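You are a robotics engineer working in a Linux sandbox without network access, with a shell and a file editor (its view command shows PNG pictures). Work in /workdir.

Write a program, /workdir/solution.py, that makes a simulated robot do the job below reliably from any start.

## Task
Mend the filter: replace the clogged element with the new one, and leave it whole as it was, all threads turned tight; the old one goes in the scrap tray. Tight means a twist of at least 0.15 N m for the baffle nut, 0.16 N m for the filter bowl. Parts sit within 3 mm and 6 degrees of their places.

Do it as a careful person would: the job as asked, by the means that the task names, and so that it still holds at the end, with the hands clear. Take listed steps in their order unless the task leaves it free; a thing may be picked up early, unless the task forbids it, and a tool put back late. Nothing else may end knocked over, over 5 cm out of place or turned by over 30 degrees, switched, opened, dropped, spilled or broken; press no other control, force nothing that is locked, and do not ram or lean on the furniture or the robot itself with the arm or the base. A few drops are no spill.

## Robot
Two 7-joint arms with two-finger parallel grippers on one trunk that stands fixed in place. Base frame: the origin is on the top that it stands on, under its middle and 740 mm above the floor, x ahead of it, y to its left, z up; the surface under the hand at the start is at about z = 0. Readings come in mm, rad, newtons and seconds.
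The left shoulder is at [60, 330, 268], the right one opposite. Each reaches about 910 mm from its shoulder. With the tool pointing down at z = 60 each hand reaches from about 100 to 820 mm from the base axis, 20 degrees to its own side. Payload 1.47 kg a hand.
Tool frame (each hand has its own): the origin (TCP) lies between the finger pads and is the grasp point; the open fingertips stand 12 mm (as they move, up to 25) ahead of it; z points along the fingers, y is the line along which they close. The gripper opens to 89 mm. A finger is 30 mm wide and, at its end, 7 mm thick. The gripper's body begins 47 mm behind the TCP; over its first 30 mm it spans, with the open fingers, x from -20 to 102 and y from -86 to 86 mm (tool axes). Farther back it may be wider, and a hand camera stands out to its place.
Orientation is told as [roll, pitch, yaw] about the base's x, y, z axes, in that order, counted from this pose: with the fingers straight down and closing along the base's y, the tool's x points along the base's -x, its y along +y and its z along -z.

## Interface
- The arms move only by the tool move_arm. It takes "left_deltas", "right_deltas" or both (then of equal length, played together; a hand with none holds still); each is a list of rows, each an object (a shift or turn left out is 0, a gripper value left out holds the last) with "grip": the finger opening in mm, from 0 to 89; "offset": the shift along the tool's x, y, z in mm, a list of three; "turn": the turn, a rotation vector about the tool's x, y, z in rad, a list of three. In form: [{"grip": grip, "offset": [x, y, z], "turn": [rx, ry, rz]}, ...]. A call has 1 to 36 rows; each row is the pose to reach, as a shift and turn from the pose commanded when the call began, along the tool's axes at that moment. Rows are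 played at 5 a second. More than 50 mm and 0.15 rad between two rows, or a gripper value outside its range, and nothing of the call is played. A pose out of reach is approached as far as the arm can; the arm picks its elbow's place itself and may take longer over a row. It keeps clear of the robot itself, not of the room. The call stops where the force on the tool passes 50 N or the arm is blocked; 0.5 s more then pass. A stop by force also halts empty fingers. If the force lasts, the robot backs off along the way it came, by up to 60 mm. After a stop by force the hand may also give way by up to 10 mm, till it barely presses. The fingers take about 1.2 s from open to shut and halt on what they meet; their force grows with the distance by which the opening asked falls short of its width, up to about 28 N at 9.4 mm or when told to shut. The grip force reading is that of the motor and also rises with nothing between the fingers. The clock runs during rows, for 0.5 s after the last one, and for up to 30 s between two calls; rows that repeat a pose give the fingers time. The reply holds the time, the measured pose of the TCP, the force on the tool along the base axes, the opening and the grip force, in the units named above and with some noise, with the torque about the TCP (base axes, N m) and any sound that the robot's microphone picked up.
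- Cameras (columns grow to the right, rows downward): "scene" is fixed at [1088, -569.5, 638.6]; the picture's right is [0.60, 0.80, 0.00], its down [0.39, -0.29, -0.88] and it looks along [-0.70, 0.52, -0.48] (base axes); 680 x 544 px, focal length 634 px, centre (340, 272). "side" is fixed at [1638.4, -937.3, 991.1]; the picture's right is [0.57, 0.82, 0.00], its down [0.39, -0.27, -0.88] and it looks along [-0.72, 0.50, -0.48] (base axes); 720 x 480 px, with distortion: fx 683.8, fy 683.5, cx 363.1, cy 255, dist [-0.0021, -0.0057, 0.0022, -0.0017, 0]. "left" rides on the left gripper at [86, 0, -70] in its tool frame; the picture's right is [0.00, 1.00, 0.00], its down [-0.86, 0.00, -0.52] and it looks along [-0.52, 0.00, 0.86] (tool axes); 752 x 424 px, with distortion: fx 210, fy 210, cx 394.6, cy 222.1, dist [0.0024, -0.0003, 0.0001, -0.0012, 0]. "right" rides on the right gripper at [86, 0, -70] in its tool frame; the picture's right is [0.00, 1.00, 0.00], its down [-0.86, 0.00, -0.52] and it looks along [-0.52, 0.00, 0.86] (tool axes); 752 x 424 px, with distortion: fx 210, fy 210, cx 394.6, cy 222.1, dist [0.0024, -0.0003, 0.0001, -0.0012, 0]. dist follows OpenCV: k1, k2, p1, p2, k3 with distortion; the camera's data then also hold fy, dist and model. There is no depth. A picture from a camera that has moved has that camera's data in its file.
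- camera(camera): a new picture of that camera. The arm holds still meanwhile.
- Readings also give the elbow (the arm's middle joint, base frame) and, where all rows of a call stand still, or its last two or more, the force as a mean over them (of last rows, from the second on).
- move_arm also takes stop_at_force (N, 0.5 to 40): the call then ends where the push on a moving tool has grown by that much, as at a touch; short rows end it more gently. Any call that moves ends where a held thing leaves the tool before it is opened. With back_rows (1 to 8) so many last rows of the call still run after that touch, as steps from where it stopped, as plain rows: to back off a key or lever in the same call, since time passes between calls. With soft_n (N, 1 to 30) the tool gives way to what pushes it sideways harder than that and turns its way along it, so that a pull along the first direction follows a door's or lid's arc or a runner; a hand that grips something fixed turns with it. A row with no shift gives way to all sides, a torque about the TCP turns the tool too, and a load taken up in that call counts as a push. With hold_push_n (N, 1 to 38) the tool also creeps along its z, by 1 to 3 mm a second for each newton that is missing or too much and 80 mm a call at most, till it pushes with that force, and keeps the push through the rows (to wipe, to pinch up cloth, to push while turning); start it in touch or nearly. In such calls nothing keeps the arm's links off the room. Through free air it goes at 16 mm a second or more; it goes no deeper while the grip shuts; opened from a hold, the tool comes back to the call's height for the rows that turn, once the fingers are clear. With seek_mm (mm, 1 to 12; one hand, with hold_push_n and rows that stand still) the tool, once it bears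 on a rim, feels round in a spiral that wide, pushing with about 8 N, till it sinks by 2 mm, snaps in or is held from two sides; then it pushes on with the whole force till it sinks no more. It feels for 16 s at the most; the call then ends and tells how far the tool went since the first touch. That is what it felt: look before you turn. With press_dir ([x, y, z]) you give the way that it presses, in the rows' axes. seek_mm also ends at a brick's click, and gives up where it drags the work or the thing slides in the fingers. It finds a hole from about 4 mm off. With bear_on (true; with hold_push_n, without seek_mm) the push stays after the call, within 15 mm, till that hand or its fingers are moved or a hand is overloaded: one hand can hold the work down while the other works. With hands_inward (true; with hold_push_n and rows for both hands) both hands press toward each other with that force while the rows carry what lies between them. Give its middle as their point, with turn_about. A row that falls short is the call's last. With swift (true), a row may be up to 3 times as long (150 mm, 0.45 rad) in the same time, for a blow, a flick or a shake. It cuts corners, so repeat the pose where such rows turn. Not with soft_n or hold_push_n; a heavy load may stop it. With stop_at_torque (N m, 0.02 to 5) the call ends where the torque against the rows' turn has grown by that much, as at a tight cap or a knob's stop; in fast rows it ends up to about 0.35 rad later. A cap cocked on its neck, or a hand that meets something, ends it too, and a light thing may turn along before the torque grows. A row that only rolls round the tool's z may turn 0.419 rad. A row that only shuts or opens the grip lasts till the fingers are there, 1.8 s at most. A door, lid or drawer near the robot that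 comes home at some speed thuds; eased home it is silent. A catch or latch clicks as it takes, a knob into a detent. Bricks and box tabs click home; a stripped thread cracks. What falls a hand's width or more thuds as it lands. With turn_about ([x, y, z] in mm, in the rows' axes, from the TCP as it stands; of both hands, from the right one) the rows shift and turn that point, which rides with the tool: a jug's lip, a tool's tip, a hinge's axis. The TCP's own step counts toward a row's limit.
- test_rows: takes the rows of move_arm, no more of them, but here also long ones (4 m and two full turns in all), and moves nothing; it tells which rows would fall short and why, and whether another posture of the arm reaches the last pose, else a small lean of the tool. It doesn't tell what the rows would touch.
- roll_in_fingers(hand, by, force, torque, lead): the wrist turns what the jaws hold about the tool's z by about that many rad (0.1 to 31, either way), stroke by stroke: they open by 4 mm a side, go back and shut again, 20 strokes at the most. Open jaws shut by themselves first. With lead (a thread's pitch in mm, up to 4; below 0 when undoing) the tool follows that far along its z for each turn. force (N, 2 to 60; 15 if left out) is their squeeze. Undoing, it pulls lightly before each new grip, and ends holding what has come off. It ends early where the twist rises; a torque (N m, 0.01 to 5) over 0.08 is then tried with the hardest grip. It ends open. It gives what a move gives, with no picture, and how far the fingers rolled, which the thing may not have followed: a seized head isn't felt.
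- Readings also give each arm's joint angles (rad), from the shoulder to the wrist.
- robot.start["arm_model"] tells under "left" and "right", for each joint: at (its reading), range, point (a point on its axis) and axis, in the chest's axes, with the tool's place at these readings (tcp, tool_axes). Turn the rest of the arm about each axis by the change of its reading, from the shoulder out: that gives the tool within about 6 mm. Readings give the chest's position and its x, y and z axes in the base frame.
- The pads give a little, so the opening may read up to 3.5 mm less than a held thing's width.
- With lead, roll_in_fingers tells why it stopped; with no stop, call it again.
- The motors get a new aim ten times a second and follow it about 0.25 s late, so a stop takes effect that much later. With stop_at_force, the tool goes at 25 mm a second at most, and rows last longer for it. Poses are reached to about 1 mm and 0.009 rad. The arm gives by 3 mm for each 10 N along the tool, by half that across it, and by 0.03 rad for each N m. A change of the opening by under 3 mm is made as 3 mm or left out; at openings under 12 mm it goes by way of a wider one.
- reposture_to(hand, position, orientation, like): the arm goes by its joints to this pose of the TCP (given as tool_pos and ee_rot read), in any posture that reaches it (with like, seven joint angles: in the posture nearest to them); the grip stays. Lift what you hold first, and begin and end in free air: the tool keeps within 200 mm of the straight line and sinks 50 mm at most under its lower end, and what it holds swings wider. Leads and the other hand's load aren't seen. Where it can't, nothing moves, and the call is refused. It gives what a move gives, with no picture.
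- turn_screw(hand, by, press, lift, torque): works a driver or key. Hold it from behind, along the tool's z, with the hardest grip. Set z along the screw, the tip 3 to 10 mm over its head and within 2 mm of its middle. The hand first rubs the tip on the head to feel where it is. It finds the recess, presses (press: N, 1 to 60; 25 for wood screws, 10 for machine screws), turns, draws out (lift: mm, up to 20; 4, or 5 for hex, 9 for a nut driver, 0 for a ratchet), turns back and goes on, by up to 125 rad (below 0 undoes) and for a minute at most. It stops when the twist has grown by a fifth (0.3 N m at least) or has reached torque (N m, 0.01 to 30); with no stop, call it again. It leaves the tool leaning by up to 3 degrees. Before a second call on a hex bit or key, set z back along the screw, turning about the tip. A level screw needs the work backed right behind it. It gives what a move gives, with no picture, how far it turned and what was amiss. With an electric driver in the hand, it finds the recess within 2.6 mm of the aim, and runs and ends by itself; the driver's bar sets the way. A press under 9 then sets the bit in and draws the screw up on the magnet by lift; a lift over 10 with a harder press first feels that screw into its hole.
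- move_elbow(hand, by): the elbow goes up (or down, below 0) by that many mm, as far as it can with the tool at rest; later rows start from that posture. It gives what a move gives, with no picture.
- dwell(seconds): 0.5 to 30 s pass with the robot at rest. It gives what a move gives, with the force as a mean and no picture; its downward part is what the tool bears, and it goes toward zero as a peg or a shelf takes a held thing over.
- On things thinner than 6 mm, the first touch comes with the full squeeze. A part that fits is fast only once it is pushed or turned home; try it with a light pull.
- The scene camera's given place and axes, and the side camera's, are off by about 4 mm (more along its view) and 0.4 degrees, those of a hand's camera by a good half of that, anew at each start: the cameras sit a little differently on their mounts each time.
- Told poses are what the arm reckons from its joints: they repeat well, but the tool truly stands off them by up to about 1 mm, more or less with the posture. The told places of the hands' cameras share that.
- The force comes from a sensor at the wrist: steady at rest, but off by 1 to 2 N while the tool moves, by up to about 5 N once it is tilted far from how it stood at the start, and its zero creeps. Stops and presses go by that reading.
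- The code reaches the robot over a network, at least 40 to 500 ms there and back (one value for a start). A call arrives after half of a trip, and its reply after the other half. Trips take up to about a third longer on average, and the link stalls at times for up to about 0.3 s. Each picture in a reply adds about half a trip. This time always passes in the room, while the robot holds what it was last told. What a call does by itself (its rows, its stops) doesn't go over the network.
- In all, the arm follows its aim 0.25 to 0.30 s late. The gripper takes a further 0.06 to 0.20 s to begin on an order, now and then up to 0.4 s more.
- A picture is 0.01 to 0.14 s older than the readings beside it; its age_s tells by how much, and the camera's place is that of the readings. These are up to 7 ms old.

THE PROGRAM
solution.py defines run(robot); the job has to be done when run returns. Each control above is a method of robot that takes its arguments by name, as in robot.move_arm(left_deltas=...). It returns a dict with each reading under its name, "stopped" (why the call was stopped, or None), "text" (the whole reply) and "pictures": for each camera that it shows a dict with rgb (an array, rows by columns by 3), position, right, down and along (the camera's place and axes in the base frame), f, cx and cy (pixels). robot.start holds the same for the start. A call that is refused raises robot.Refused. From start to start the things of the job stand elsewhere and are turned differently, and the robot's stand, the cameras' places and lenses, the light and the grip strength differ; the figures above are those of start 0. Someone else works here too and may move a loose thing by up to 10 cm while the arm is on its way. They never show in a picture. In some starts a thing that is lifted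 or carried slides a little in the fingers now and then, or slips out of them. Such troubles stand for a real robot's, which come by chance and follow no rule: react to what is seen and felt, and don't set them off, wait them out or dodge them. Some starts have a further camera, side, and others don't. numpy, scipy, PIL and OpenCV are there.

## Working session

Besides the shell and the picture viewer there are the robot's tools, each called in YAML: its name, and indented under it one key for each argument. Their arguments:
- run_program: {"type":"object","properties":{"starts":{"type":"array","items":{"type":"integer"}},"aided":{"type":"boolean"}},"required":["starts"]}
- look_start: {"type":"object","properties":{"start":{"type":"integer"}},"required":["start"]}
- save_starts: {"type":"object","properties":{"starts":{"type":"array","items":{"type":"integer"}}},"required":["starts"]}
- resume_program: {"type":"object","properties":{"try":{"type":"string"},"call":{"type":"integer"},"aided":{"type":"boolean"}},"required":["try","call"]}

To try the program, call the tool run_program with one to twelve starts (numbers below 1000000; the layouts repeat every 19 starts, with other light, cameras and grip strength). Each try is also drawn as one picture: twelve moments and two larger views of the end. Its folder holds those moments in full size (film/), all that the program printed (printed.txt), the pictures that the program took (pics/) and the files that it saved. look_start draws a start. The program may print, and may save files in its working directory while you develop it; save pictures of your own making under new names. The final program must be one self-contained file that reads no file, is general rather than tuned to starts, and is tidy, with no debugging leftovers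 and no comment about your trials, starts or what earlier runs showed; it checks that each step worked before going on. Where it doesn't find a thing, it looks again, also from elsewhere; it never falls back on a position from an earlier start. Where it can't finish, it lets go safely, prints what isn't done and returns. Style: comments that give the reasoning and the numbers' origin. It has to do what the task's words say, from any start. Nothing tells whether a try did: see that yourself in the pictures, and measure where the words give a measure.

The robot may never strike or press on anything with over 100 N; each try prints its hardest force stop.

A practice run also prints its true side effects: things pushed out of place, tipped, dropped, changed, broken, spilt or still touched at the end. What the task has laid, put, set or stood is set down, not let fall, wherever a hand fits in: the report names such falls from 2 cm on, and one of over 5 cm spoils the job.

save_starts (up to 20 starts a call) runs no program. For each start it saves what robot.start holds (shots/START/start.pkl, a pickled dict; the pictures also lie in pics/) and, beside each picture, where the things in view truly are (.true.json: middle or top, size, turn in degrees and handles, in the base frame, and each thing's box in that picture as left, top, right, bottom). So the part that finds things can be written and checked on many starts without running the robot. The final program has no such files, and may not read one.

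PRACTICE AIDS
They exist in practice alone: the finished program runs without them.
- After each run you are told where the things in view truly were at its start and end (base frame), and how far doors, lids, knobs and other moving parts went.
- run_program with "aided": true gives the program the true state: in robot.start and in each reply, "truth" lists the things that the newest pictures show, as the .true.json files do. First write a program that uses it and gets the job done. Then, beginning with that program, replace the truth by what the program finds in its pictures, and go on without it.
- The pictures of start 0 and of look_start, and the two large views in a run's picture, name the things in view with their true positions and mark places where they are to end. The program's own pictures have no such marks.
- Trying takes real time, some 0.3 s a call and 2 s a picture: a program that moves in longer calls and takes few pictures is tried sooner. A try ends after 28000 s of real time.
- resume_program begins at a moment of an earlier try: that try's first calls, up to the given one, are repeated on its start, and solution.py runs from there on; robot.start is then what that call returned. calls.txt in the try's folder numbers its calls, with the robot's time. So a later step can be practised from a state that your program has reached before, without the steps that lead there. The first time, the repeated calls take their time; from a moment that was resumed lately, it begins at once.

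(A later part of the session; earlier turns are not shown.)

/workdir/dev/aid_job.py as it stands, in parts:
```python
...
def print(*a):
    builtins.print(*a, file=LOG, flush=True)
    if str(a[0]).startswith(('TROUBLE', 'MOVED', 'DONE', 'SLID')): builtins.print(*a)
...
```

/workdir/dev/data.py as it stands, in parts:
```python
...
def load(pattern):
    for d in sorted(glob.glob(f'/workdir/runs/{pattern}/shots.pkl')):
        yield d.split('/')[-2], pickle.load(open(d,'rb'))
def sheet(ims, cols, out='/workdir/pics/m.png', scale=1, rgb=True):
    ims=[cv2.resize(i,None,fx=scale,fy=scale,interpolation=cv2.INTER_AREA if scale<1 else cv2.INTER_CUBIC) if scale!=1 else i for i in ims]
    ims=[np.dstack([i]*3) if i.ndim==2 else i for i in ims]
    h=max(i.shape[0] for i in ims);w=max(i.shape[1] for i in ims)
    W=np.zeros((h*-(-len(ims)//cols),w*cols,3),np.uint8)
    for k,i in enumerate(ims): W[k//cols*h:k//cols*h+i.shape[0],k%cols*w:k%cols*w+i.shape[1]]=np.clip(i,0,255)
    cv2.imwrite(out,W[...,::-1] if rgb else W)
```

View /workdir/pics/m.png

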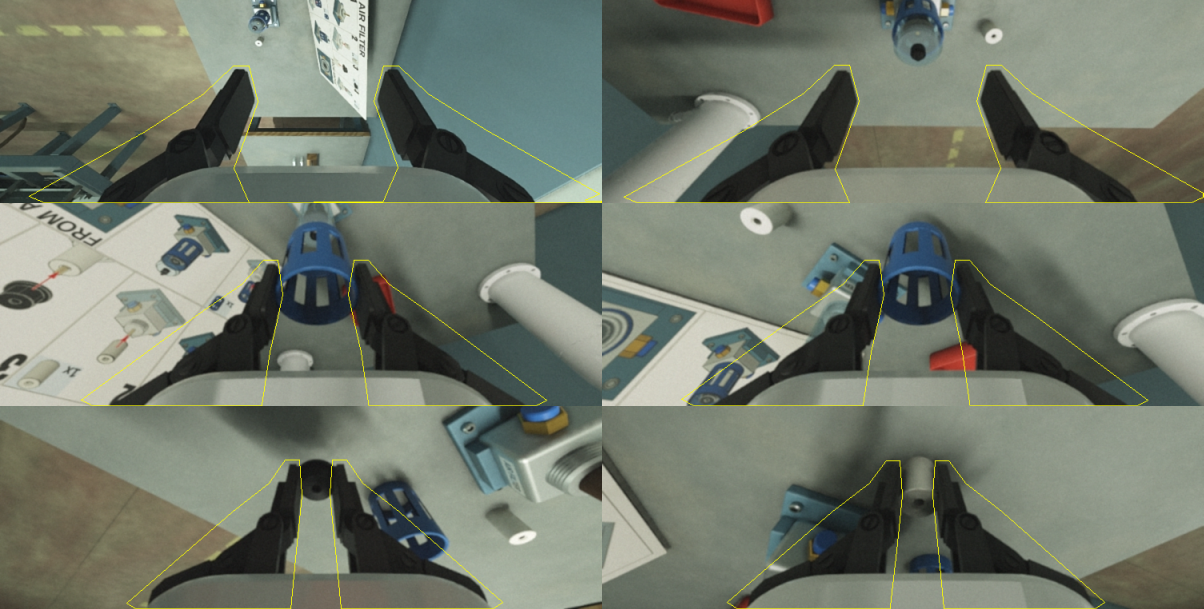

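```bash
cd /workdir && ls && cat src/a_head.py && cat src/d_view.py
```

```text
dev
pics
runs
shots
solution.py
src
start0
import re
from dataclasses import dataclass

import cv2
import numpy as np
from scipy.optimize import least_squares
from scipy.spatial.transform import Rotation

UP = np.array([0.0, 0.0, 1.0])


class Trouble(Exception):
    pass


class Dropped(Trouble):
    pass


@dataclass(frozen=True)
class Kind:
    name: str
    radius: float
    height: float
    seat: float
    width: float
    grip_at: float
    rest: float = 0.0
    rim: float = 0.0
    pitch: float = 0.0


GUARD = Kind("bowl guard", 27, 64, 50, 54.3, 66, 1, 88)
BOWL = Kind("filter bowl", 23, 102, 50, 46.4, 75, 7, 11, 2.0)
NUT = Kind("baffle nut", 16, 14, 96, 24.8, 29, 6, 9, 1.0)
OLD = Kind("clogged element", 13, 34, 62, 25.6, 35, 0, 43)
NEW = Kind("new element", 13, 34, 62, 25.6, 35, 0, 43)


def heading(yaw):
    return np.stack([np.cos(yaw), np.sin(yaw), np.zeros_like(yaw, float)], axis=-1)


def at(xy, z):
    return np.array([xy[0], xy[1], z], float)


def unit(vectors):
    return vectors / np.linalg.norm(vectors, axis=-1, keepdims=True)


def wrap(angle):
    return (angle + np.pi) % (2 * np.pi) - np.pi


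def tool_axes(yaw, tilt=0.0):
    ahead, lean = heading(yaw), np.asarray(tilt)[..., None]
    return np.stack([UP * np.sin(lean) - ahead * np.cos(lean), heading(yaw + np.pi / 2),
                     -UP * np.cos(lean) - ahead * np.sin(lean)], axis=-1)


class View:
    def __init__(self, picture, hand=None, mount=np.zeros(6)):
        self.told = np.array(picture["position"], float), np.array([picture[k] for k in ("right", "down", "along")])
        self.focal = np.array([picture["f"], picture.get("fy", picture["f"])])
        self.centre = np.array([picture["cx"], picture["cy"]])
        self.dist = picture.get("dist", np.zeros(5))
        self.hand = hand
        self.remount(mount)
        rgb = np.asarray(picture["rgb"], np.float32)
        self.clear = np.ones(rgb.shape[:2], np.float32)
        if hand:
            self.mask_hand(*hand)
        grid = np.stack(np.meshgrid(np.arange(120, 760, 12), np.arange(-330, 330, 12), 0), -1).reshape(-1, 3)
        pixels = self.project(grid)
        top = self.sample(rgb, pixels)[self.sample(self.clear, pixels) > 0.9]
        if len(top) < 30:
            top = rgb[self.clear > 0][::50]
        tint = np.exp(np.median(np.log((top + 1) / (top[:, 1:2] + 1)), axis=0))
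        self.log = np.log(rgb / tint.astype(np.float32) / np.median(top[:, 1]) + 0.1)

    def remount(self, error):
        self.position = self.told[0] + error[:3] @ self.told[1]
        self.axes = Rotation.from_rotvec(error[3:]).as_matrix() @ self.told[1]

    def project(self, points):
        local = (points - self.position) @ self.axes.T
        x, y = np.moveaxis(local[..., :2] / np.maximum(local[..., 2:], 1), -1, 0).clip(-3, 3)
        k1, k2, p1, p2, k3 = self.dist
        r = x * x + y * y
        gain = 1 + r * (k1 + r * (k2 + r * k3))
        bent = np.stack([x * gain + 2 * p1 * x * y + p2 * (r + 2 * x * x),
                         y * gain + 2 * p2 * x * y + p1 * (r + 2 * y * y)], axis=-1)
        return np.where(local[..., 2:] > 1, self.centre + self.focal * bent, -1000.0)

    @staticmethod
    def sample(image, pixels):
        flat = np.zeros((-(-pixels[..., 0].size // 1000) * 1000, 2), np.float32)
        flat[:pixels[..., 0].size] = pixels.reshape(-1, 2)
        values = cv2.remap(image, flat.reshape(-1, 1000, 2), None, cv2.INTER_LINEAR)
        return values.reshape(-1, *image.shape[2:])[:pixels[..., 0].size].reshape(pixels.shape[:-1] + image.shape[2:])

    def mask_hand(self, pos, axes, width):
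        half, tip = width / 2, tip_reach(width)
        joints = [(half, half + 8, tip + 1), (half, half + 14, tip - 22), (half, half + 27, tip - 42), (min(half, 25), half + 45, -50)]
        blocks = [[(x, side * y, z) for x in (-17, 17) for inner, outer, z in pair for y in (inner - 1, outer + 1)]
                  for side in (-1, 1) for pair in zip(joints, joints[1:])]
        blocks.append([(x, y, z) for x in (-40, 40) for y in (-60, 60) for z in (-58, -70)])
        for block in blocks:
            pixels = self.project(pos + np.array(block) @ axes.T)
            cv2.fillConvexPoly(self.clear, cv2.convexHull(pixels.round().astype(np.int32)), 0)
```

```bash
cd /workdir && cat src/c_arm.py
```

```text
SHOULDERS = {"left": np.array([60.0, 330.0, 268.0]), "right": np.array([60.0, -330.0, 268.0])}
UPPER_ARM, FOREARM = 298.0, 351.0
WRIST_BACK, WRIST_ASIDE, WRIST_RADIUS = 247.0, 76.0, 50.0
PAD_AHEAD = 12.0
ROLL_RANGE = np.pi - 0.7


def tip_reach(width):
    return float(np.interp(width, [26, 46, 54, 70, 89], [25.5, 23.7, 22.8, 19.0, 13.0]))


def hand_points(width):
    half, tip = width / 2, tip_reach(width)
    points = [(x, s * (half + out), z) for x in (-15, 0, 15) for s in (-1, 1)
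              for out, z in ((0, tip), (7, tip), (12, tip - 22), (24, tip - 45), (42, -47))]
    points += [(x, y, -47) for x in (-20, 20) for y in (-45, -15, 15, 45)]
    points += [(x, y, z) for x in (-40, 40) for y in (-60, -20, 20, 60) for z in (-80, -120)]
    points += [(-58, y, -90) for y in (-20, 20)]
    points += [(x, y, z) for x in (50, 76, 102) for y in (-16, 16) for z in (-50, -90)]
    points += [(*50 * heading(a)[:2], z) for a in np.arange(8) * np.pi / 4 for z in (-170, -230, -290)]
    return np.array(points, float)


class Link:
    def __init__(self, robot):
        self.robot = robot
        self.reading = robot.start

    def call(self, control, **arguments):
        self.reading = getattr(self.robot, control)(**arguments)
        return self.reading


class Arm:
    def __init__(self, link, bench, side):
        self.link, self.bench, self.side = link, bench, side
        self.shoulder = SHOULDERS[side]
        self.held = None
        self.home = self.azimuth(self.pos)

    def read(self, name):
        return np.array(self.link.reading[f"{self.side}_{name}"], float)

    @property
    def pos(self):
        return self.read("tool_pos")

    @property
    def axes(self):
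        return Rotation.from_euler("xyz", self.read("ee_rot")).as_matrix() @ tool_axes(0)

    @property
    def width(self):
        return float(self.read("width"))

    @property
    def pose(self):
        axes = self.axes
        yaw = np.arctan2(-axes[0, 1], axes[1, 1])
        roll = self.read("joint angles")[6] * (1 if self.side == "left" else -1)
        rough = self.azimuth(self.pos) + np.pi + roll
        return np.array([*self.pos, rough + wrap(yaw - rough), np.arctan2(axes[2, 0], -axes[2, 2])])

    def azimuth(self, xy):
        xy = np.asarray(xy)
        return np.arctan2(xy[..., 1] - self.shoulder[1], xy[..., 0] - self.shoulder[0])

    def distance(self, xy):
        return np.linalg.norm(np.asarray(xy)[..., :2] - self.shoulder[:2], axis=-1)

    def wrist(self, poses):
        along = tool_axes(poses[..., 3], poses[..., 4])[..., 2]
        out = heading(self.azimuth(poses))
        aside = unit(out - along * np.sum(out * along, axis=-1, keepdims=True))
        return poses[..., :3] - WRIST_BACK * along - WRIST_ASIDE * aside

    def in_reach(self, poses):
        return np.linalg.norm(self.wrist(poses) - self.shoulder, axis=-1) < UPPER_ARM + FOREARM - 7

    def room(self, poses, width, without=()):
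        points = hand_points(width)
        if self.held:
            ring = heading(np.arange(8) * np.pi / 4) * self.held.radius
            points = np.vstack([points, ring + UP * self.held.grip_at])
        axes = tool_axes(poses[..., 3], poses[..., 4])
        hand = points @ np.swapaxes(axes, -1, -2) + poses[..., None, :3]
        wrist = self.wrist(poses)
        forearm = wrist[..., None, :] + unit(self.shoulder - wrist)[..., None, :] * np.array([[0], [60], [120]])
        return np.minimum(self.bench.clearance(hand, without).min(axis=-1),
                          self.bench.clearance(forearm, (*without, "robot")).min(axis=-1) - WRIST_RADIUS)

    def route(self, goal, width):
        ends = np.array([self.pose, goal])
        share = np.linspace(0, 1, 25)
        poses = ends[0] + share[:, None] * (ends[1] - ends[0])
        radius, azimuth = (np.interp(share, [0, 1], f(ends)) for f in (self.distance, self.azimuth))
        poses[:, :2] = (self.shoulder + radius[:, None] * heading(azimuth))[:, :2]
        gone = np.linalg.norm(poses[:, None, :2] - ends[:, :2], axis=-1)
        wanted = np.minimum(25, np.min(self.room(ends, width) - 1 + gone / 3, axis=1))
        for _ in range(40):
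            tight = self.room(poses, width) < wanted
            if not tight.any():
                break
            poses[tight, 2] += 10
        else:
            return None
        top = np.argmax(poses[:, 2])
        poses[:top, 2] = np.maximum.accumulate(poses[:top, 2])
        poses[top:, 2] = np.maximum.accumulate(poses[top:, 2][::-1])[::-1]
        padded = np.pad(poses[:, 2], 1, "edge")
        poses[1:-1, 2] = np.max([padded[:-2], padded[1:-1], padded[2:]], axis=0)[1:-1]
        return poses[1:] if self.in_reach(poses[1:]).all() else None

    def rows_to(self, poses):
        pos, axes = self.pos, self.axes
        return [{"offset": (axes.T @ (p[:3] - pos)).tolist(),
                 "turn": Rotation.from_matrix(axes.T @ tool_axes(*p[3:])).as_rotvec().tolist()} for p in poses]

    def play(self, rows, **options):
        reply = self.link.call("move_arm", **{self.side + "_deltas": rows}, **options)
        if self.held and self.width < self.held.width - 5:
            kind, self.held = self.held, None
            raise Dropped(f"the {kind.name} slipped out of the fingers")
        return reply

    def spaced(self, way, step, turn, ease=False):
        way = np.vstack([self.pose, way])
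        change = np.diff(way, axis=0)
        rows = np.maximum(np.linalg.norm(change[:, :3], axis=1) / step, np.hypot(*change[:, 3:].T) / turn)
        rows = np.r_[0, np.cumsum(rows + 1e-6)]
        share = np.linspace(0, 1, int(rows[-1] * (np.pi / 2 if ease else 1)) + 2)[1:]
        if ease:
            share = (1 - np.cos(np.pi * share)) / 2
        return [np.array([np.interp(s * rows[-1], rows, column) for column in way.T]) for s in share]

    def follow(self, way, step=40, grip=None, **options):
        poses = self.spaced(way, step, 0.13, ease="stop_at_force" not in options)
        poses.append(poses[-1])
        while poses:
            count, start = 1, self.pose
            while count < min(36, len(poses)) and np.abs(poses[count][3:] - start[3:]).sum() < 3:
                count += 1
            rows = self.rows_to(poses[:count])
            if grip is not None:
                rows[0]["grip"] = grip
            reply = self.play(rows, **options)
            if reply["stopped"] or "out of reach" in reply["text"]:
                return False
            poses = poses[count:]
        return True

    def can_follow(self, way):
        poses = self.spaced(way, 50, 0.4)
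        poses = poses[::-1][::len(poses) // 36 + 1][::-1]
        reply = self.link.robot.test_rows(**{self.side + "_deltas": self.rows_to(poses)})
        self.why = reply["text"]
        return "would fall short" not in reply["text"]

    def plan(self, points, hover, width, tilts=(0.0,), yaws=None, without=(), liked=None):
        options = []
        for point in np.atleast_2d(points):
            azimuth = self.azimuth(point)
            wanted = self.pose[3] - self.azimuth(self.pos) + azimuth if liked is None else liked
            tried = wanted + np.arange(20) * np.pi / 10 if yaws is None else np.asarray(yaws)
            for yaw in azimuth + (tried - azimuth) % (2 * np.pi):
                if abs(yaw - azimuth - np.pi) < ROLL_RANGE:
                    away = abs(yaw - wanted) if liked is None else 3 * abs(wrap(yaw - liked))
                    options += [(*point - PAD_AHEAD * tool_axes(yaw, tilt)[:, 2], yaw, tilt,
                                 4 * away + 40 * abs(tilt) + self.strain(point) / 10) for tilt in tilts]
        if not options:
            return None
        options = np.array(options)
        columns = options[:, None, :5] + np.outer([0, hover / 2, hover], [0, 0, 1, 0, 0])
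        room = self.room(columns, width, without).min(axis=1)
        usable = np.flatnonzero((room > 3) & self.in_reach(columns).all(axis=1))
        cost = options[:, 5] - 2 * np.minimum(room, 25)
        for n, index in enumerate(usable[np.argsort(cost[usable])][:60]):
            pose, _, above = columns[index]
            way = self.route(above, width)
            if way is not None and self.can_follow([*way, pose]):
                print(f'   plan {self.side} try {n} of {len(usable)} room {room[index]:.0f} psi {pose[3]-self.azimuth(pose):.2f} tilt {pose[4]:.2f} r {self.distance(pose):.0f} top {way[:,2].max():.0f}')
                return way, pose
        print('   no plan', self.side, points, len(usable), getattr(self, 'why', '')[:160])
        return None

    def strain(self, xy):
        r = self.distance(xy)
        return np.maximum(300 - r, 0) + np.maximum(r - 660, 0) + abs(r - 450) / 100

    def travel(self, way, grip=None):
        if not self.follow(way, 30 if self.held else 40, grip):
            raise Trouble("the arm was stopped on its way")

    def lower(self, pose, z, force=None):
        goal = np.array([*pose[:2], z, *pose[3:]])
        if force is None:
            return not self.follow([goal], 20)
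        over = np.array([*pose[:2], max(z, self.pos[2] - 3), *pose[3:]])
        return not self.follow([over, goal], 4, stop_at_force=force)

    def settle(self, pose):
        for _ in range(3):
            lean = Rotation.from_matrix(self.axes.T @ tool_axes(*pose[3:])).magnitude()
            if np.linalg.norm(self.pos - pose[:3]) < 0.45 and lean < 0.006:
                break
            self.follow([pose])

    def shift(self, by, step=20, **options):
        goal = self.pose
        goal[:3] += by
        return self.follow([goal], step, **options)

    def feel_down(self, z, force=4.0):
        return not self.shift(UP * (z - self.pos[2]), step=4, stop_at_force=force)

    def open(self, width):
        self.held = None
        self.play([{"grip": float(min(width, 89))}] * 2)

    def close_on(self, kind):
        self.play([{"grip": 0}] * 2)
        return abs(self.width - kind.width) < 3


class Bench:
    """What stands where."""

    def __init__(self):
        self.filter = self.tray = self.leaflet = None
        self.stack_top = 152.0
        self.loose = {}

    def clearance(self, points, without=()):
        points = np.asarray(points, float)
        x, y, z = points[..., 0], points[..., 1], points[..., 2]

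        def post(centre, radius, top):
            return np.maximum(np.hypot(x - centre[0], y - centre[1]) - radius, z - top)

        def local(place):
            c, s = np.cos(place[2]), np.sin(place[2])
            return (x - place[0]) * c + (y - place[1]) * s, (y - place[1]) * c - (x - place[0]) * s

        def box(place, half_u, half_v, top):
            u, v = local(place)
            return np.maximum(np.maximum(abs(u) - half_u, abs(v) - half_v), z - top)

        gaps = [np.full(x.shape, 1000.0)]
        if "robot" not in without:
            gaps += [post(s, 65, 600) for s in SHOULDERS.values()]
            gaps += [post((0, 0), 25, 600), post((0, 0), 45, 60), box((0, 0, 0), 75, 30, 90)]
        if self.filter is not None and "filter" not in without:
            gaps += [box(self.filter, 56, 46, 14), box(self.filter, 56, 34, 50), post(self.filter, 22, 62),
                     post(self.filter, 27 if self.stack_top > 105 else 13, self.stack_top)]
        if self.tray is not None and "tray" not in without:
            u, v = local(self.tray)
            gaps.append(np.maximum(abs(np.maximum(abs(u) - 68, abs(v) - 53)) - 2, z - 30))
        if self.leaflet is not None:
            u, v = local(self.leaflet)
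            gaps.append(np.max([abs(u) - 210, z * 0.5 - v * 0.866, v - 195, z - 265], axis=0))
        for kind, place in self.loose.items():
            if kind not in without:
                for share in (0.0, 0.5, 1.0):
                    centre = place.foot + place.axis * kind.height * share
                    gaps.append(post(centre, kind.radius, centre[2] + kind.radius * np.hypot(*place.axis[:2])))
        return np.min(gaps, axis=0)


@dataclass
class Place:
    foot: np.ndarray
    axis: np.ndarray
```

```bash
cd /workdir && cat dev/aid_job.py && cat dev/v.py dev/data.py dev/sum.sh
```

```text
import pickle, time
QUICK = False
import builtins
LOG = open('log.txt', 'w')
def print(*a):
    builtins.print(*a, file=LOG, flush=True)
    if str(a[0]).startswith(('TROUBLE', 'MOVED', 'DONE', 'SLID')): builtins.print(*a)
class Job:
    def __init__(self, robot):
        self.link = Link(robot); self.robot = robot
        self.bench = Bench(); self.arms = [Arm(self.link, self.bench, s) for s in SHOULDERS]
        self.known = {}; self.shots = []; self.rel = {}
        call = self.link.call
        def logged(control, **k):
            r = call(control, **k); self.absorb(r)
            for a in self.arms:
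                if a.side + '_deltas' in k or k.get('hand') == a.side:
                    extra = [l for l in r['text'].split('\n') if not l.startswith(('left_','right_','chest','time_s','left joints','right joints'))]
                    t = self.known.get(a.held.name) if a.held else None
                    rel = '' if t is None else f" rel={np.round(a.axes.T@(np.array(t['centre'])-a.pos),1)} tilt={t['tilt']}"
                    if t is not None and any(x['name'] == a.held.name for x in r.get('truth', [])):
                        now = a.axes.T @ (np.array(t['centre']) - a.pos)
                        if a.held.name in self.rel and np.linalg.norm(now - self.rel[a.held.name]) > 2.3: print('SLID', r['time_s'], a.held.name, self.rel[a.held.name].round(1), now.round(1), t['tilt'])
                        self.rel[a.held.name] = now
                    elif not a.held: self.rel = {}
                    if control == 'roll_in_fingers': print('ROLL', k, r[a.side + '_wrist_torque'], {x: y for x, y in r.items() if not x.startswith(('left', 'right', 'chest', 'text', 'truth', 'pictures'))})
                    print(f"  {r['time_s']} {a.side[0]} {control[:4]} {np.round(a.pose,2).tolist()} w={a.width} F={r[a.side+'_force']} elb={self.elb(a)}{rel}", [e[:230] for e in extra] or '')
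            return r
        self.link.call = logged
        self.absorb(robot.start)

    def elb(self, a):
        e = a.read('elbow') - a.shoulder; az = a.azimuth(a.pos); sg = 1 if a.side == 'left' else -1
        return f"(r{a.distance(a.pos):.0f} rad{e@heading(az):.0f} out{sg*e@heading(az+np.pi/2):.0f})"

    def absorb(self, r):
        for t in r.get('truth', []):
            o = self.known.get(t['name'])
            if o and 'centre' in t and not any(a.held and a.held.name == t['name'] for a in self.arms) and np.linalg.norm(np.subtract(o['centre'], t['centre'])) > 12:
                print('MOVED', t['name'], o['centre'], '->', t['centre'], t['tilt'], t['yaw'])
            self.known[t['name']] = t
        k, b = self.known, self.bench
        if 'filter scrap' in k: b.tray = np.array([*k['filter scrap']['top'][:2], np.radians(k['filter scrap']['yaw'])])
        if 'leaflet' in k:
            a = np.radians(k['leaflet']['yaw']); b.leaflet = np.array([*(np.array(k['leaflet']['centre'][:2]) - 96.5 * heading(a + np.pi / 2)[:2]), a])
        for kind in list(b.loose):
            if kind.name in k: b.loose[kind] = Place(np.array(k[kind.name]['centre']) - UP * kind.height / 2, UP)

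    def look(self, arm, tag, cam=None):
        r = self.robot.camera(camera=cam or arm.side); self.absorb(r)
        self.shots.append(dict(tag=tag, pic=list(r['pictures'].values())[0], cam=cam or arm.side, side=arm.side, pos=arm.pos, axes=arm.axes, width=arm.width, truth=dict(self.known), held=arm.held and arm.held.name))

    def park(self, arm):
        turn = np.clip(arm.pose[3] - arm.azimuth(arm.pos), 0.6, 2 * np.pi - 0.6)
        goal = np.array([*(arm.shoulder + 350 * heading(arm.home))[:2], 540, arm.home + turn, 0])
        if np.linalg.norm(arm.pos - goal[:3]) > 10: arm.travel(arm.route(goal, 89), 89)

    def use(self, arm):
        for other in self.arms:
            if other is not arm: self.park(other)

    def spot(self, arms, kind):
        f = self.bench.filter; best = None
        for radius in range(130, 330, 20):
            for angle in np.arange(0, 2 * np.pi, 0.13):
                xy = f[:2] + radius * heading(angle)[:2]
                gap = min(self.bench.clearance(at(xy, 0), (kind,)), np.linalg.norm(xy - self.bench.tray[:2]) - 60)
                cost = radius / 4 + 2 * max(85 - gap, 0) + sum(a.strain(xy) for a in arms) + max(130 - xy[0], 0) * 5
                if best is None or cost < best[0]: best = cost, xy
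        return best[1]

    TILTS = tuple(np.radians([0, 15, -15, 28, -25, 36, 43, 50]))

    def put_down(self, arm, xy, floor=0.0, tilts=None):
        kind = arm.held
        plan = arm.plan([at(p, floor + kind.grip_at - 12) for p in np.atleast_2d(xy)], 45, kind.width + 12, tilts or (arm.grip_tilt,))
        if not plan: return False
        way, pose = plan
        arm.travel(way); self.look(arm, 'before_put')
        arm.lower(pose, pose[2] + 20)
        arm.lower(pose, pose[2] - 15, 3)
        arm.open(kind.width + 12)
        self.bench.loose[kind] = Place(at(arm.pos + 12 * arm.axes[:, 2], floor), UP)
        arm.shift(UP * 55, 30); self.look(arm, 'after_put')
        return True

    def pick(self, arm, kind, tilts=(0.0,)):
        for _ in range(4):
            xy = self.bench.loose[kind].foot
            plan = arm.plan(at(xy, kind.grip_at - 12), kind.height - kind.grip_at + 60, kind.width + 24, tilts, without=(kind,))
            if not plan: return False
            way, pose = plan
            arm.travel(way, min(89, kind.width + 24)); self.look(arm, 'before_pick')
            if self.known[kind.name]['tilt'] > 10: raise Trouble('lying')
            if np.linalg.norm(xy[:2] - self.bench.loose[kind].foot[:2]) > 3: continue
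            pose[:2] += self.bench.loose[kind].foot[:2] - xy[:2]
            arm.lower(pose, arm.pos[2] - 25)
            if not arm.lower(pose, pose[2], 6) and arm.close_on(kind): break
            arm.open(kind.width + 30); arm.shift(UP * 60); self.look(arm, 'missed')
        else: raise Trouble('no grip')
        arm.held = kind; arm.grip_tilt = pose[4]; del self.bench.loose[kind]
        self.look(arm, 'gripped')
        arm.shift(UP * 30)
        return True

    def over_filter(self, arm, z, low, width):
        plan = arm.plan(at(self.bench.filter, low - 12), z - low, width, without=('filter',))
        if not plan: raise Trouble('filter out of reach')
        arm.travel(plan[0], None if arm.held else width)
        return plan[0][-1]

    def take_off(self, arm, kind):
        pose = self.over_filter(arm, self.bench.stack_top + 45, kind.seat + kind.grip_at, min(89, kind.width + 26)); self.look(arm, 'before_off')
        arm.lower(pose, kind.seat + kind.grip_at, 8)
        if not arm.close_on(kind): raise Trouble('no grip')
        if kind.pitch:
            for _ in range(6):
                r = self.link.call('roll_in_fingers', hand=arm.side, by=-31, force=30, lead=-kind.pitch)
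                if r['stopped']: break
            if abs(arm.width - kind.width) > 3: raise Trouble('not off')
        arm.held = kind; arm.grip_tilt = 0.0
        top = {GUARD: 152, BOWL: 110, NUT: 105, OLD: 105}[kind]
        arm.shift(UP * 20, 5)
        arm.shift(UP * (top + 20 + kind.grip_at - arm.pos[2]), 20)
        self.bench.stack_top = top
        self.look(arm, 'lifted')

    def touch(self, arm, pose, width, top):
        arm.lower(pose, top + tip_reach(width) + 12); arm.open(width)
        arm.lower(pose, top + tip_reach(width) - 8, 3)
        print('TOUCH', top, round(arm.pos[2] - tip_reach(arm.width), 1), arm.width)

    def put_on(self, arm, kind):
        if not self.pick(arm, kind): raise Trouble('cannot pick')
        pose = self.over_filter(arm, self.bench.stack_top + 15 + kind.grip_at, kind.seat + kind.grip_at, arm.width); self.look(arm, 'before_on')
        rel = np.array(self.known[kind.name]['centre']) - arm.pos - UP * kind.height / 2
        if np.hypot(*rel[:2]) < 1.5: rel[:2] = 0
        if abs(rel[2] + kind.grip_at) < 2: rel[2] = -kind.grip_at
        pose[:2] -= rel[:2]
        arm.lower(pose, kind.seat + kind.rim - rel[2] + 5)
        arm.lower(pose, kind.seat - rel[2] - 5, 3)
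        high = arm.pos[2] + rel[2] - kind.seat - kind.rest
        print('high', kind.name, round(high, 1), (arm.pos - pose[:3])[:2].round(1))
        if high > 1.8:
            arm.play([{}] * 5, hold_push_n=6, seek_mm=4)
            print('high after seek', round(arm.pos[2] + rel[2] - kind.seat - kind.rest, 1))
        if kind.pitch:
            arm.held = None
            for _ in range(4):
                r = self.link.call('roll_in_fingers', hand=arm.side, by=31, force=30, lead=kind.pitch, torque=0.22)
                if r['stopped']: break
            self.link.call('roll_in_fingers', hand=arm.side, by=1.5, force=30, lead=kind.pitch, torque=0.3)
            pose[3] = arm.pose[3]
            self.touch(arm, pose, *{NUT: (12, 110), BOWL: (24, 138)}[kind])
        else:
            arm.open(kind.width + 12)
            if kind is GUARD:
                self.touch(arm, pose, 48, 115)
                for _ in range(12):
                    r = arm.play([{'offset': [0, 0, 1.5]}] * 2)
                    if 'snap' in r['text'] or arm.read('force')[2] > 33: break
                self.look(arm, 'pushed')
                arm.lower(pose, arm.pos[2] + 10); self.touch(arm, pose, 48, 114); arm.shift(UP * 3); arm.open(66)
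        self.bench.stack_top = max(self.bench.stack_top, kind.seat + kind.height)
        arm.shift(UP * (self.bench.stack_top + 45 - arm.pos[2])); self.look(arm, 'after_on')

    def begin(self):
        g = self.known['bowl guard']; b = self.bench
        b.filter = np.array([*g['centre'][:2], np.radians(g['yaw'])])
        self.main = main = min(self.arms, key=lambda a: a.distance(b.filter))
        self.helper = helper = [a for a in self.arms if a is not main][0]
        for name, p in self.robot.start['pictures'].items():
            a = self.arms[name == 'right']
            self.shots.append(dict(tag='start', pic=p, cam=name, side=a.side, pos=a.pos, axes=a.axes, width=a.width, truth=dict(self.known), held=None))
        for a in self.arms: self.park(a)
        for a in self.arms: self.look(a, 'park')
        self.look(helper, 'park', 'scene')
        b.loose[NEW] = None; self.absorb({})
        az = main.azimuth(b.filter)
        turns = [(1.0, 260), (2.1, 195), (3.2, 245), (4.3, 180)]
        if main.pose[3] - main.azimuth(main.pos) > np.pi: turns = [(2 * np.pi - t, z) for t, z in turns]
        for turn, z in turns:
            way = main.route(np.array([*b.filter[:2], z, az + turn, 0]), 89)
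            if not main.can_follow(way): print('CAL REFUSED', main.why[:200]); continue
            main.travel(way, 89); self.look(main, 'cal')

    def to_tray(self, arm):
        b = self.bench
        u, v = heading(b.tray[2])[:2], heading(b.tray[2] + np.pi / 2)[:2]
        other = [a for a in self.arms if a is not arm][0]
        spots = [b.tray[:2] + i * u + j * v for i, j in ((0, 0), (-20, 0), (20, 0), (-35, 0), (35, 0), (0, -18), (0, 18))]
        return self.put_down(arm, spots, 4, self.TILTS)

    def fetch(self):
        main, helper = self.main, self.helper
        if main.plan(at(self.bench.loose[NEW].foot, 23), 60, 50, without=(NEW,)): return
        for arm in (main, helper):
            self.use(arm)
            if self.pick(arm, NEW, self.TILTS):
                if not self.put_down(arm, self.spot({main, arm}, NEW)): raise Trouble('cannot put')
                self.use(main); return
        raise Trouble('new element out of reach')

    def do(self):
        self.begin(); main = self.main
        for kind in (GUARD, BOWL, NUT):
            self.take_off(main, kind)
            if not self.put_down(main, self.spot([main], kind)): raise Trouble('cannot put')
        self.take_off(main, OLD)
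        if not self.to_tray(main): raise Trouble('tray')
        self.fetch()
        for kind in (NEW, NUT, BOWL, GUARD):
            self.put_on(main, kind)
        main.shift(UP * 60)

    def quick(self):
        self.begin(); main = self.main
        self.take_off(main, GUARD)
        if not self.put_down(main, self.spot([main], GUARD)): raise Trouble('cannot put')
        self.fetch()
        self.pick(main, NEW)
        if not self.to_tray(main): raise Trouble('tray')
        self.put_on(main, GUARD)


def run(robot):
    job = Job(robot)
    try:
        job.quick() if QUICK else job.do()
        print('DONE')
    except Trouble as e:
        print('TROUBLE', e)
        for a in job.arms:
            if a.pos[2] < 400:
                job.link.call('dwell', seconds=3)
                a.held = None; job.look(a, 'trouble'); a.shift(UP * (250 - a.pos[2]), grip=89); job.look(a, 'trouble'); job.look(a, 'trouble', 'scene')
    finally:
        pickle.dump(job.shots, open('shots.pkl', 'wb'))
import sys, os
sys.path.insert(0,'/workdir/dev')
from data import *
import glob as _g
exec('\n'.join(open(f).read() for f in sorted(_g.glob('/workdir/src/[a-e]_*.py'))))
def view(s, mount=np.zeros(6)):
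    return View(s['pic'], (s['pos'], s['axes'], s['width']) if s['cam'] in ('left','right') and s.get('side',s['cam'])==s['cam'] else None, mount)
def foot(s, kind):
    t=s['truth'][kind.name]; return np.array(t['centre'],float)-UP*kind.height/2
import pickle, glob, numpy as np, cv2
def load(pattern):
    for d in sorted(glob.glob(f'/workdir/runs/{pattern}/shots.pkl')):
        yield d.split('/')[-2], pickle.load(open(d,'rb'))
def sheet(ims, cols, out='/workdir/pics/m.png', scale=1, rgb=True):
    ims=[cv2.resize(i,None,fx=scale,fy=scale,interpolation=cv2.INTER_AREA if scale<1 else cv2.INTER_CUBIC) if scale!=1 else i for i in ims]
    ims=[np.dstack([i]*3) if i.ndim==2 else i for i in ims]
    h=max(i.shape[0] for i in ims);w=max(i.shape[1] for i in ims)
    W=np.zeros((h*-(-len(ims)//cols),w*cols,3),np.uint8)
    for k,i in enumerate(ims): W[k//cols*h:k//cols*h+i.shape[0],k%cols*w:k%cols*w+i.shape[1]]=np.clip(i,0,255)
    cv2.imwrite(out,W[...,::-1] if rgb else W)
#!/bin/bash
for d in runs/$1_*; do echo == $d; grep -E "${2:-no plan|try [1-9]|tilt 0.[1-9]|tilt -|TROUBLE|MOVED|leant|snap|thud|REFUSED|DONE|Error|high|left the|out of reach}" $d/log.txt | cut -c1-${3:-200}; done
```

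```bash
cd /workdir && cat > /tmp/a.py <<'E'
import sys; sys.path.insert(0,'/workdir/dev')
from v import *
for name, shots in load('020_*'):
    print(name, len(shots), [s['cam'] for s in shots if s['tag']=='start'])
print([(s['tag'],s['cam'],s['held']) for s in shots])
print(shots[0]['truth'])
print({k:v for k,v in shots[5]['pic'].items() if k!='rgb'})
name, shots = next(load('020_start48'))
sheet([s['pic']['rgb'] for s in shots if s['tag'] in('park',) and s['cam']!='scene']+[s['pic']['rgb'] for s in shots if s['tag']=='cal'],2)
E
python3 /tmp/a.py; ls runs | tail -30; ls shots
```

```text
020_start41 44 ['scene', 'right', 'left', 'side']
020_start44 44 ['scene', 'right', 'left', 'side']
020_start46 44 ['scene', 'right', 'left', 'side']
020_start48 44 ['scene', 'right', 'left', 'side']
020_start49 44 ['scene', 'right', 'left', 'side']
020_start50 45 ['scene', 'right', 'left', 'side']
020_start51 32 ['scene', 'right', 'left', 'side']
020_start52 35 ['scene', 'right', 'left', 'side']
020_start53 44 ['scene', 'right', 'left', 'side']
020_start54 44 ['scene', 'right', 'left', 'side']
020_start55 44 ['scene', 'right', 'left', 'side']
020_start56 40 ['scene', 'right', 'left', 'side']
[('start', 'scene', None), ('start', 'right', None), ('start', 'left', None), ('start', 'side', None), ('park', 'left', None), ('park', 'right', None), ('park', 'scene', None), ('cal', 'right', None), ('cal', 'right', None), ('cal', 'right', None), ('cal', 'right', None), ('before_off', 'right', None), ('lifted', 'right', 'bowl guard'), ('before_put', 'right', 'bowl guard'), ('after_put', 'right', None), ('before_off', 'right', None), ('lifted', 'right', 'filter bowl'), ('before_put', 'right', 'filter bowl'), ('after_put', 'right', None), ('before_off', 'right', None), ('lifted', 'right', 'baffle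 nut'), ('before_put', 'right', 'baffle nut'), ('after_put', 'right', None), ('before_off', 'right', None), ('lifted', 'right', 'clogged element'), ('before_put', 'right', 'clogged element'), ('after_put', 'right', None), ('before_pick', 'right', None), ('missed', 'right', None), ('before_pick', 'right', None), ('gripped', 'right', 'new element'), ('before_put', 'right', 'new element'), ('after_put', 'right', None), ('before_pick', 'right', None), ('gripped', 'right', 'new element'), ('before_on', 'right', 'new element'), ('after_on', 'right', None), ('trouble', 'right', None), ('trouble', 'right', None), ('trouble', 'scene', None)]
{'new element': {'name': 'new element', 'centre': [194.0, -278.0, 17.0], 'size': [27.0, 26.0, 34.0], 'yaw': -4.0, 'tilt': 0, 'foot_top_z': [0.0, 34.0]}, 'baffle nut': {'name': 'baffle nut', 'centre': [193.0, -50.0, 103.0], 'size': [33.0, 31.0, 14.0], 'yaw': -90.0, 'tilt': 0, 'foot_top_z': [96.0, 110.0]}, 'filter bowl': {'name': 'filter bowl', 'centre': [193.0, -50.0, 101.0], 'size': [47.0, 46.0, 102.0], 'yaw': -90.0, 'tilt': 0, 'foot_top_z': [50.0, 152.0]}, 'bowl guard': {'name': 'bowl guard', 'centre': [193.0, -50.0, 82.0], 'size': [54.0, 54.0, 64.0], 'yaw': -90.0, 'tilt': 0, 'foot_top_z': [50.0, 114.0]}, 'clogged element': {'name': 'clogged element', 'centre': [193.0, -50.0, 79.0], 'size': [27.0, 26.0, 34.0], 'yaw': -90.0, 'tilt': 0, 'foot_top_z': [62.0, 96.0]}, 'filter scrap': {'name': 'filter scrap', 'top': [284.0, 227.0, 4.0], 'size': [134.0, 104.0], 'yaw': -55.0}, 'leaflet': {'name': 'leaflet', 'centre': [501.0, -48.0, 133.0], 'size': [420.0, 193.0, 265.0], 'yaw': -93.0, 'tilt': 0, 'foot_top_z': [0.0, 265.0]}, 'scrap tray': {'name': 'scrap tray', 'centre': [284.0, 227.0, 15.0], 'size': [140.0, 110.0, 30.0], 'yaw': -55.0, 'tilt': 0, 'foot_top_z':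 [0.0, 30.0]}}
{'position': array([ 288.3, -161.8,  609.8]), 'right': array([ 0.133 ,  0.9911, -0.001 ]), 'down': array([ 0.8491, -0.1134,  0.516 ]), 'along': array([ 0.5114, -0.0695, -0.8565]), 'f': 210.0, 'cx': 394.6, 'cy': 222.1, 'fy': 210.0, 'dist': array([ 0.0024, -0.0003,  0.0001, -0.0012,  0.    ]), 'model': 'radial', 'age_s': 0.026}
017_start1
017_start16
017_start18
017_start6
018_start1
018_start13
018_start16
018_start17
018_start18
018_start6
019_start19
019_start21
019_start22
019_start23
019_start24
019_start26
019_start27
019_start28
020_start41
020_start44
020_start46
020_start48
020_start49
020_start50
020_start51
020_start52
020_start53
020_start54
020_start55
020_start56
0
1
10
11
12
13
14
15
16
17
18
2
3
4
5
6
7
8
9
```

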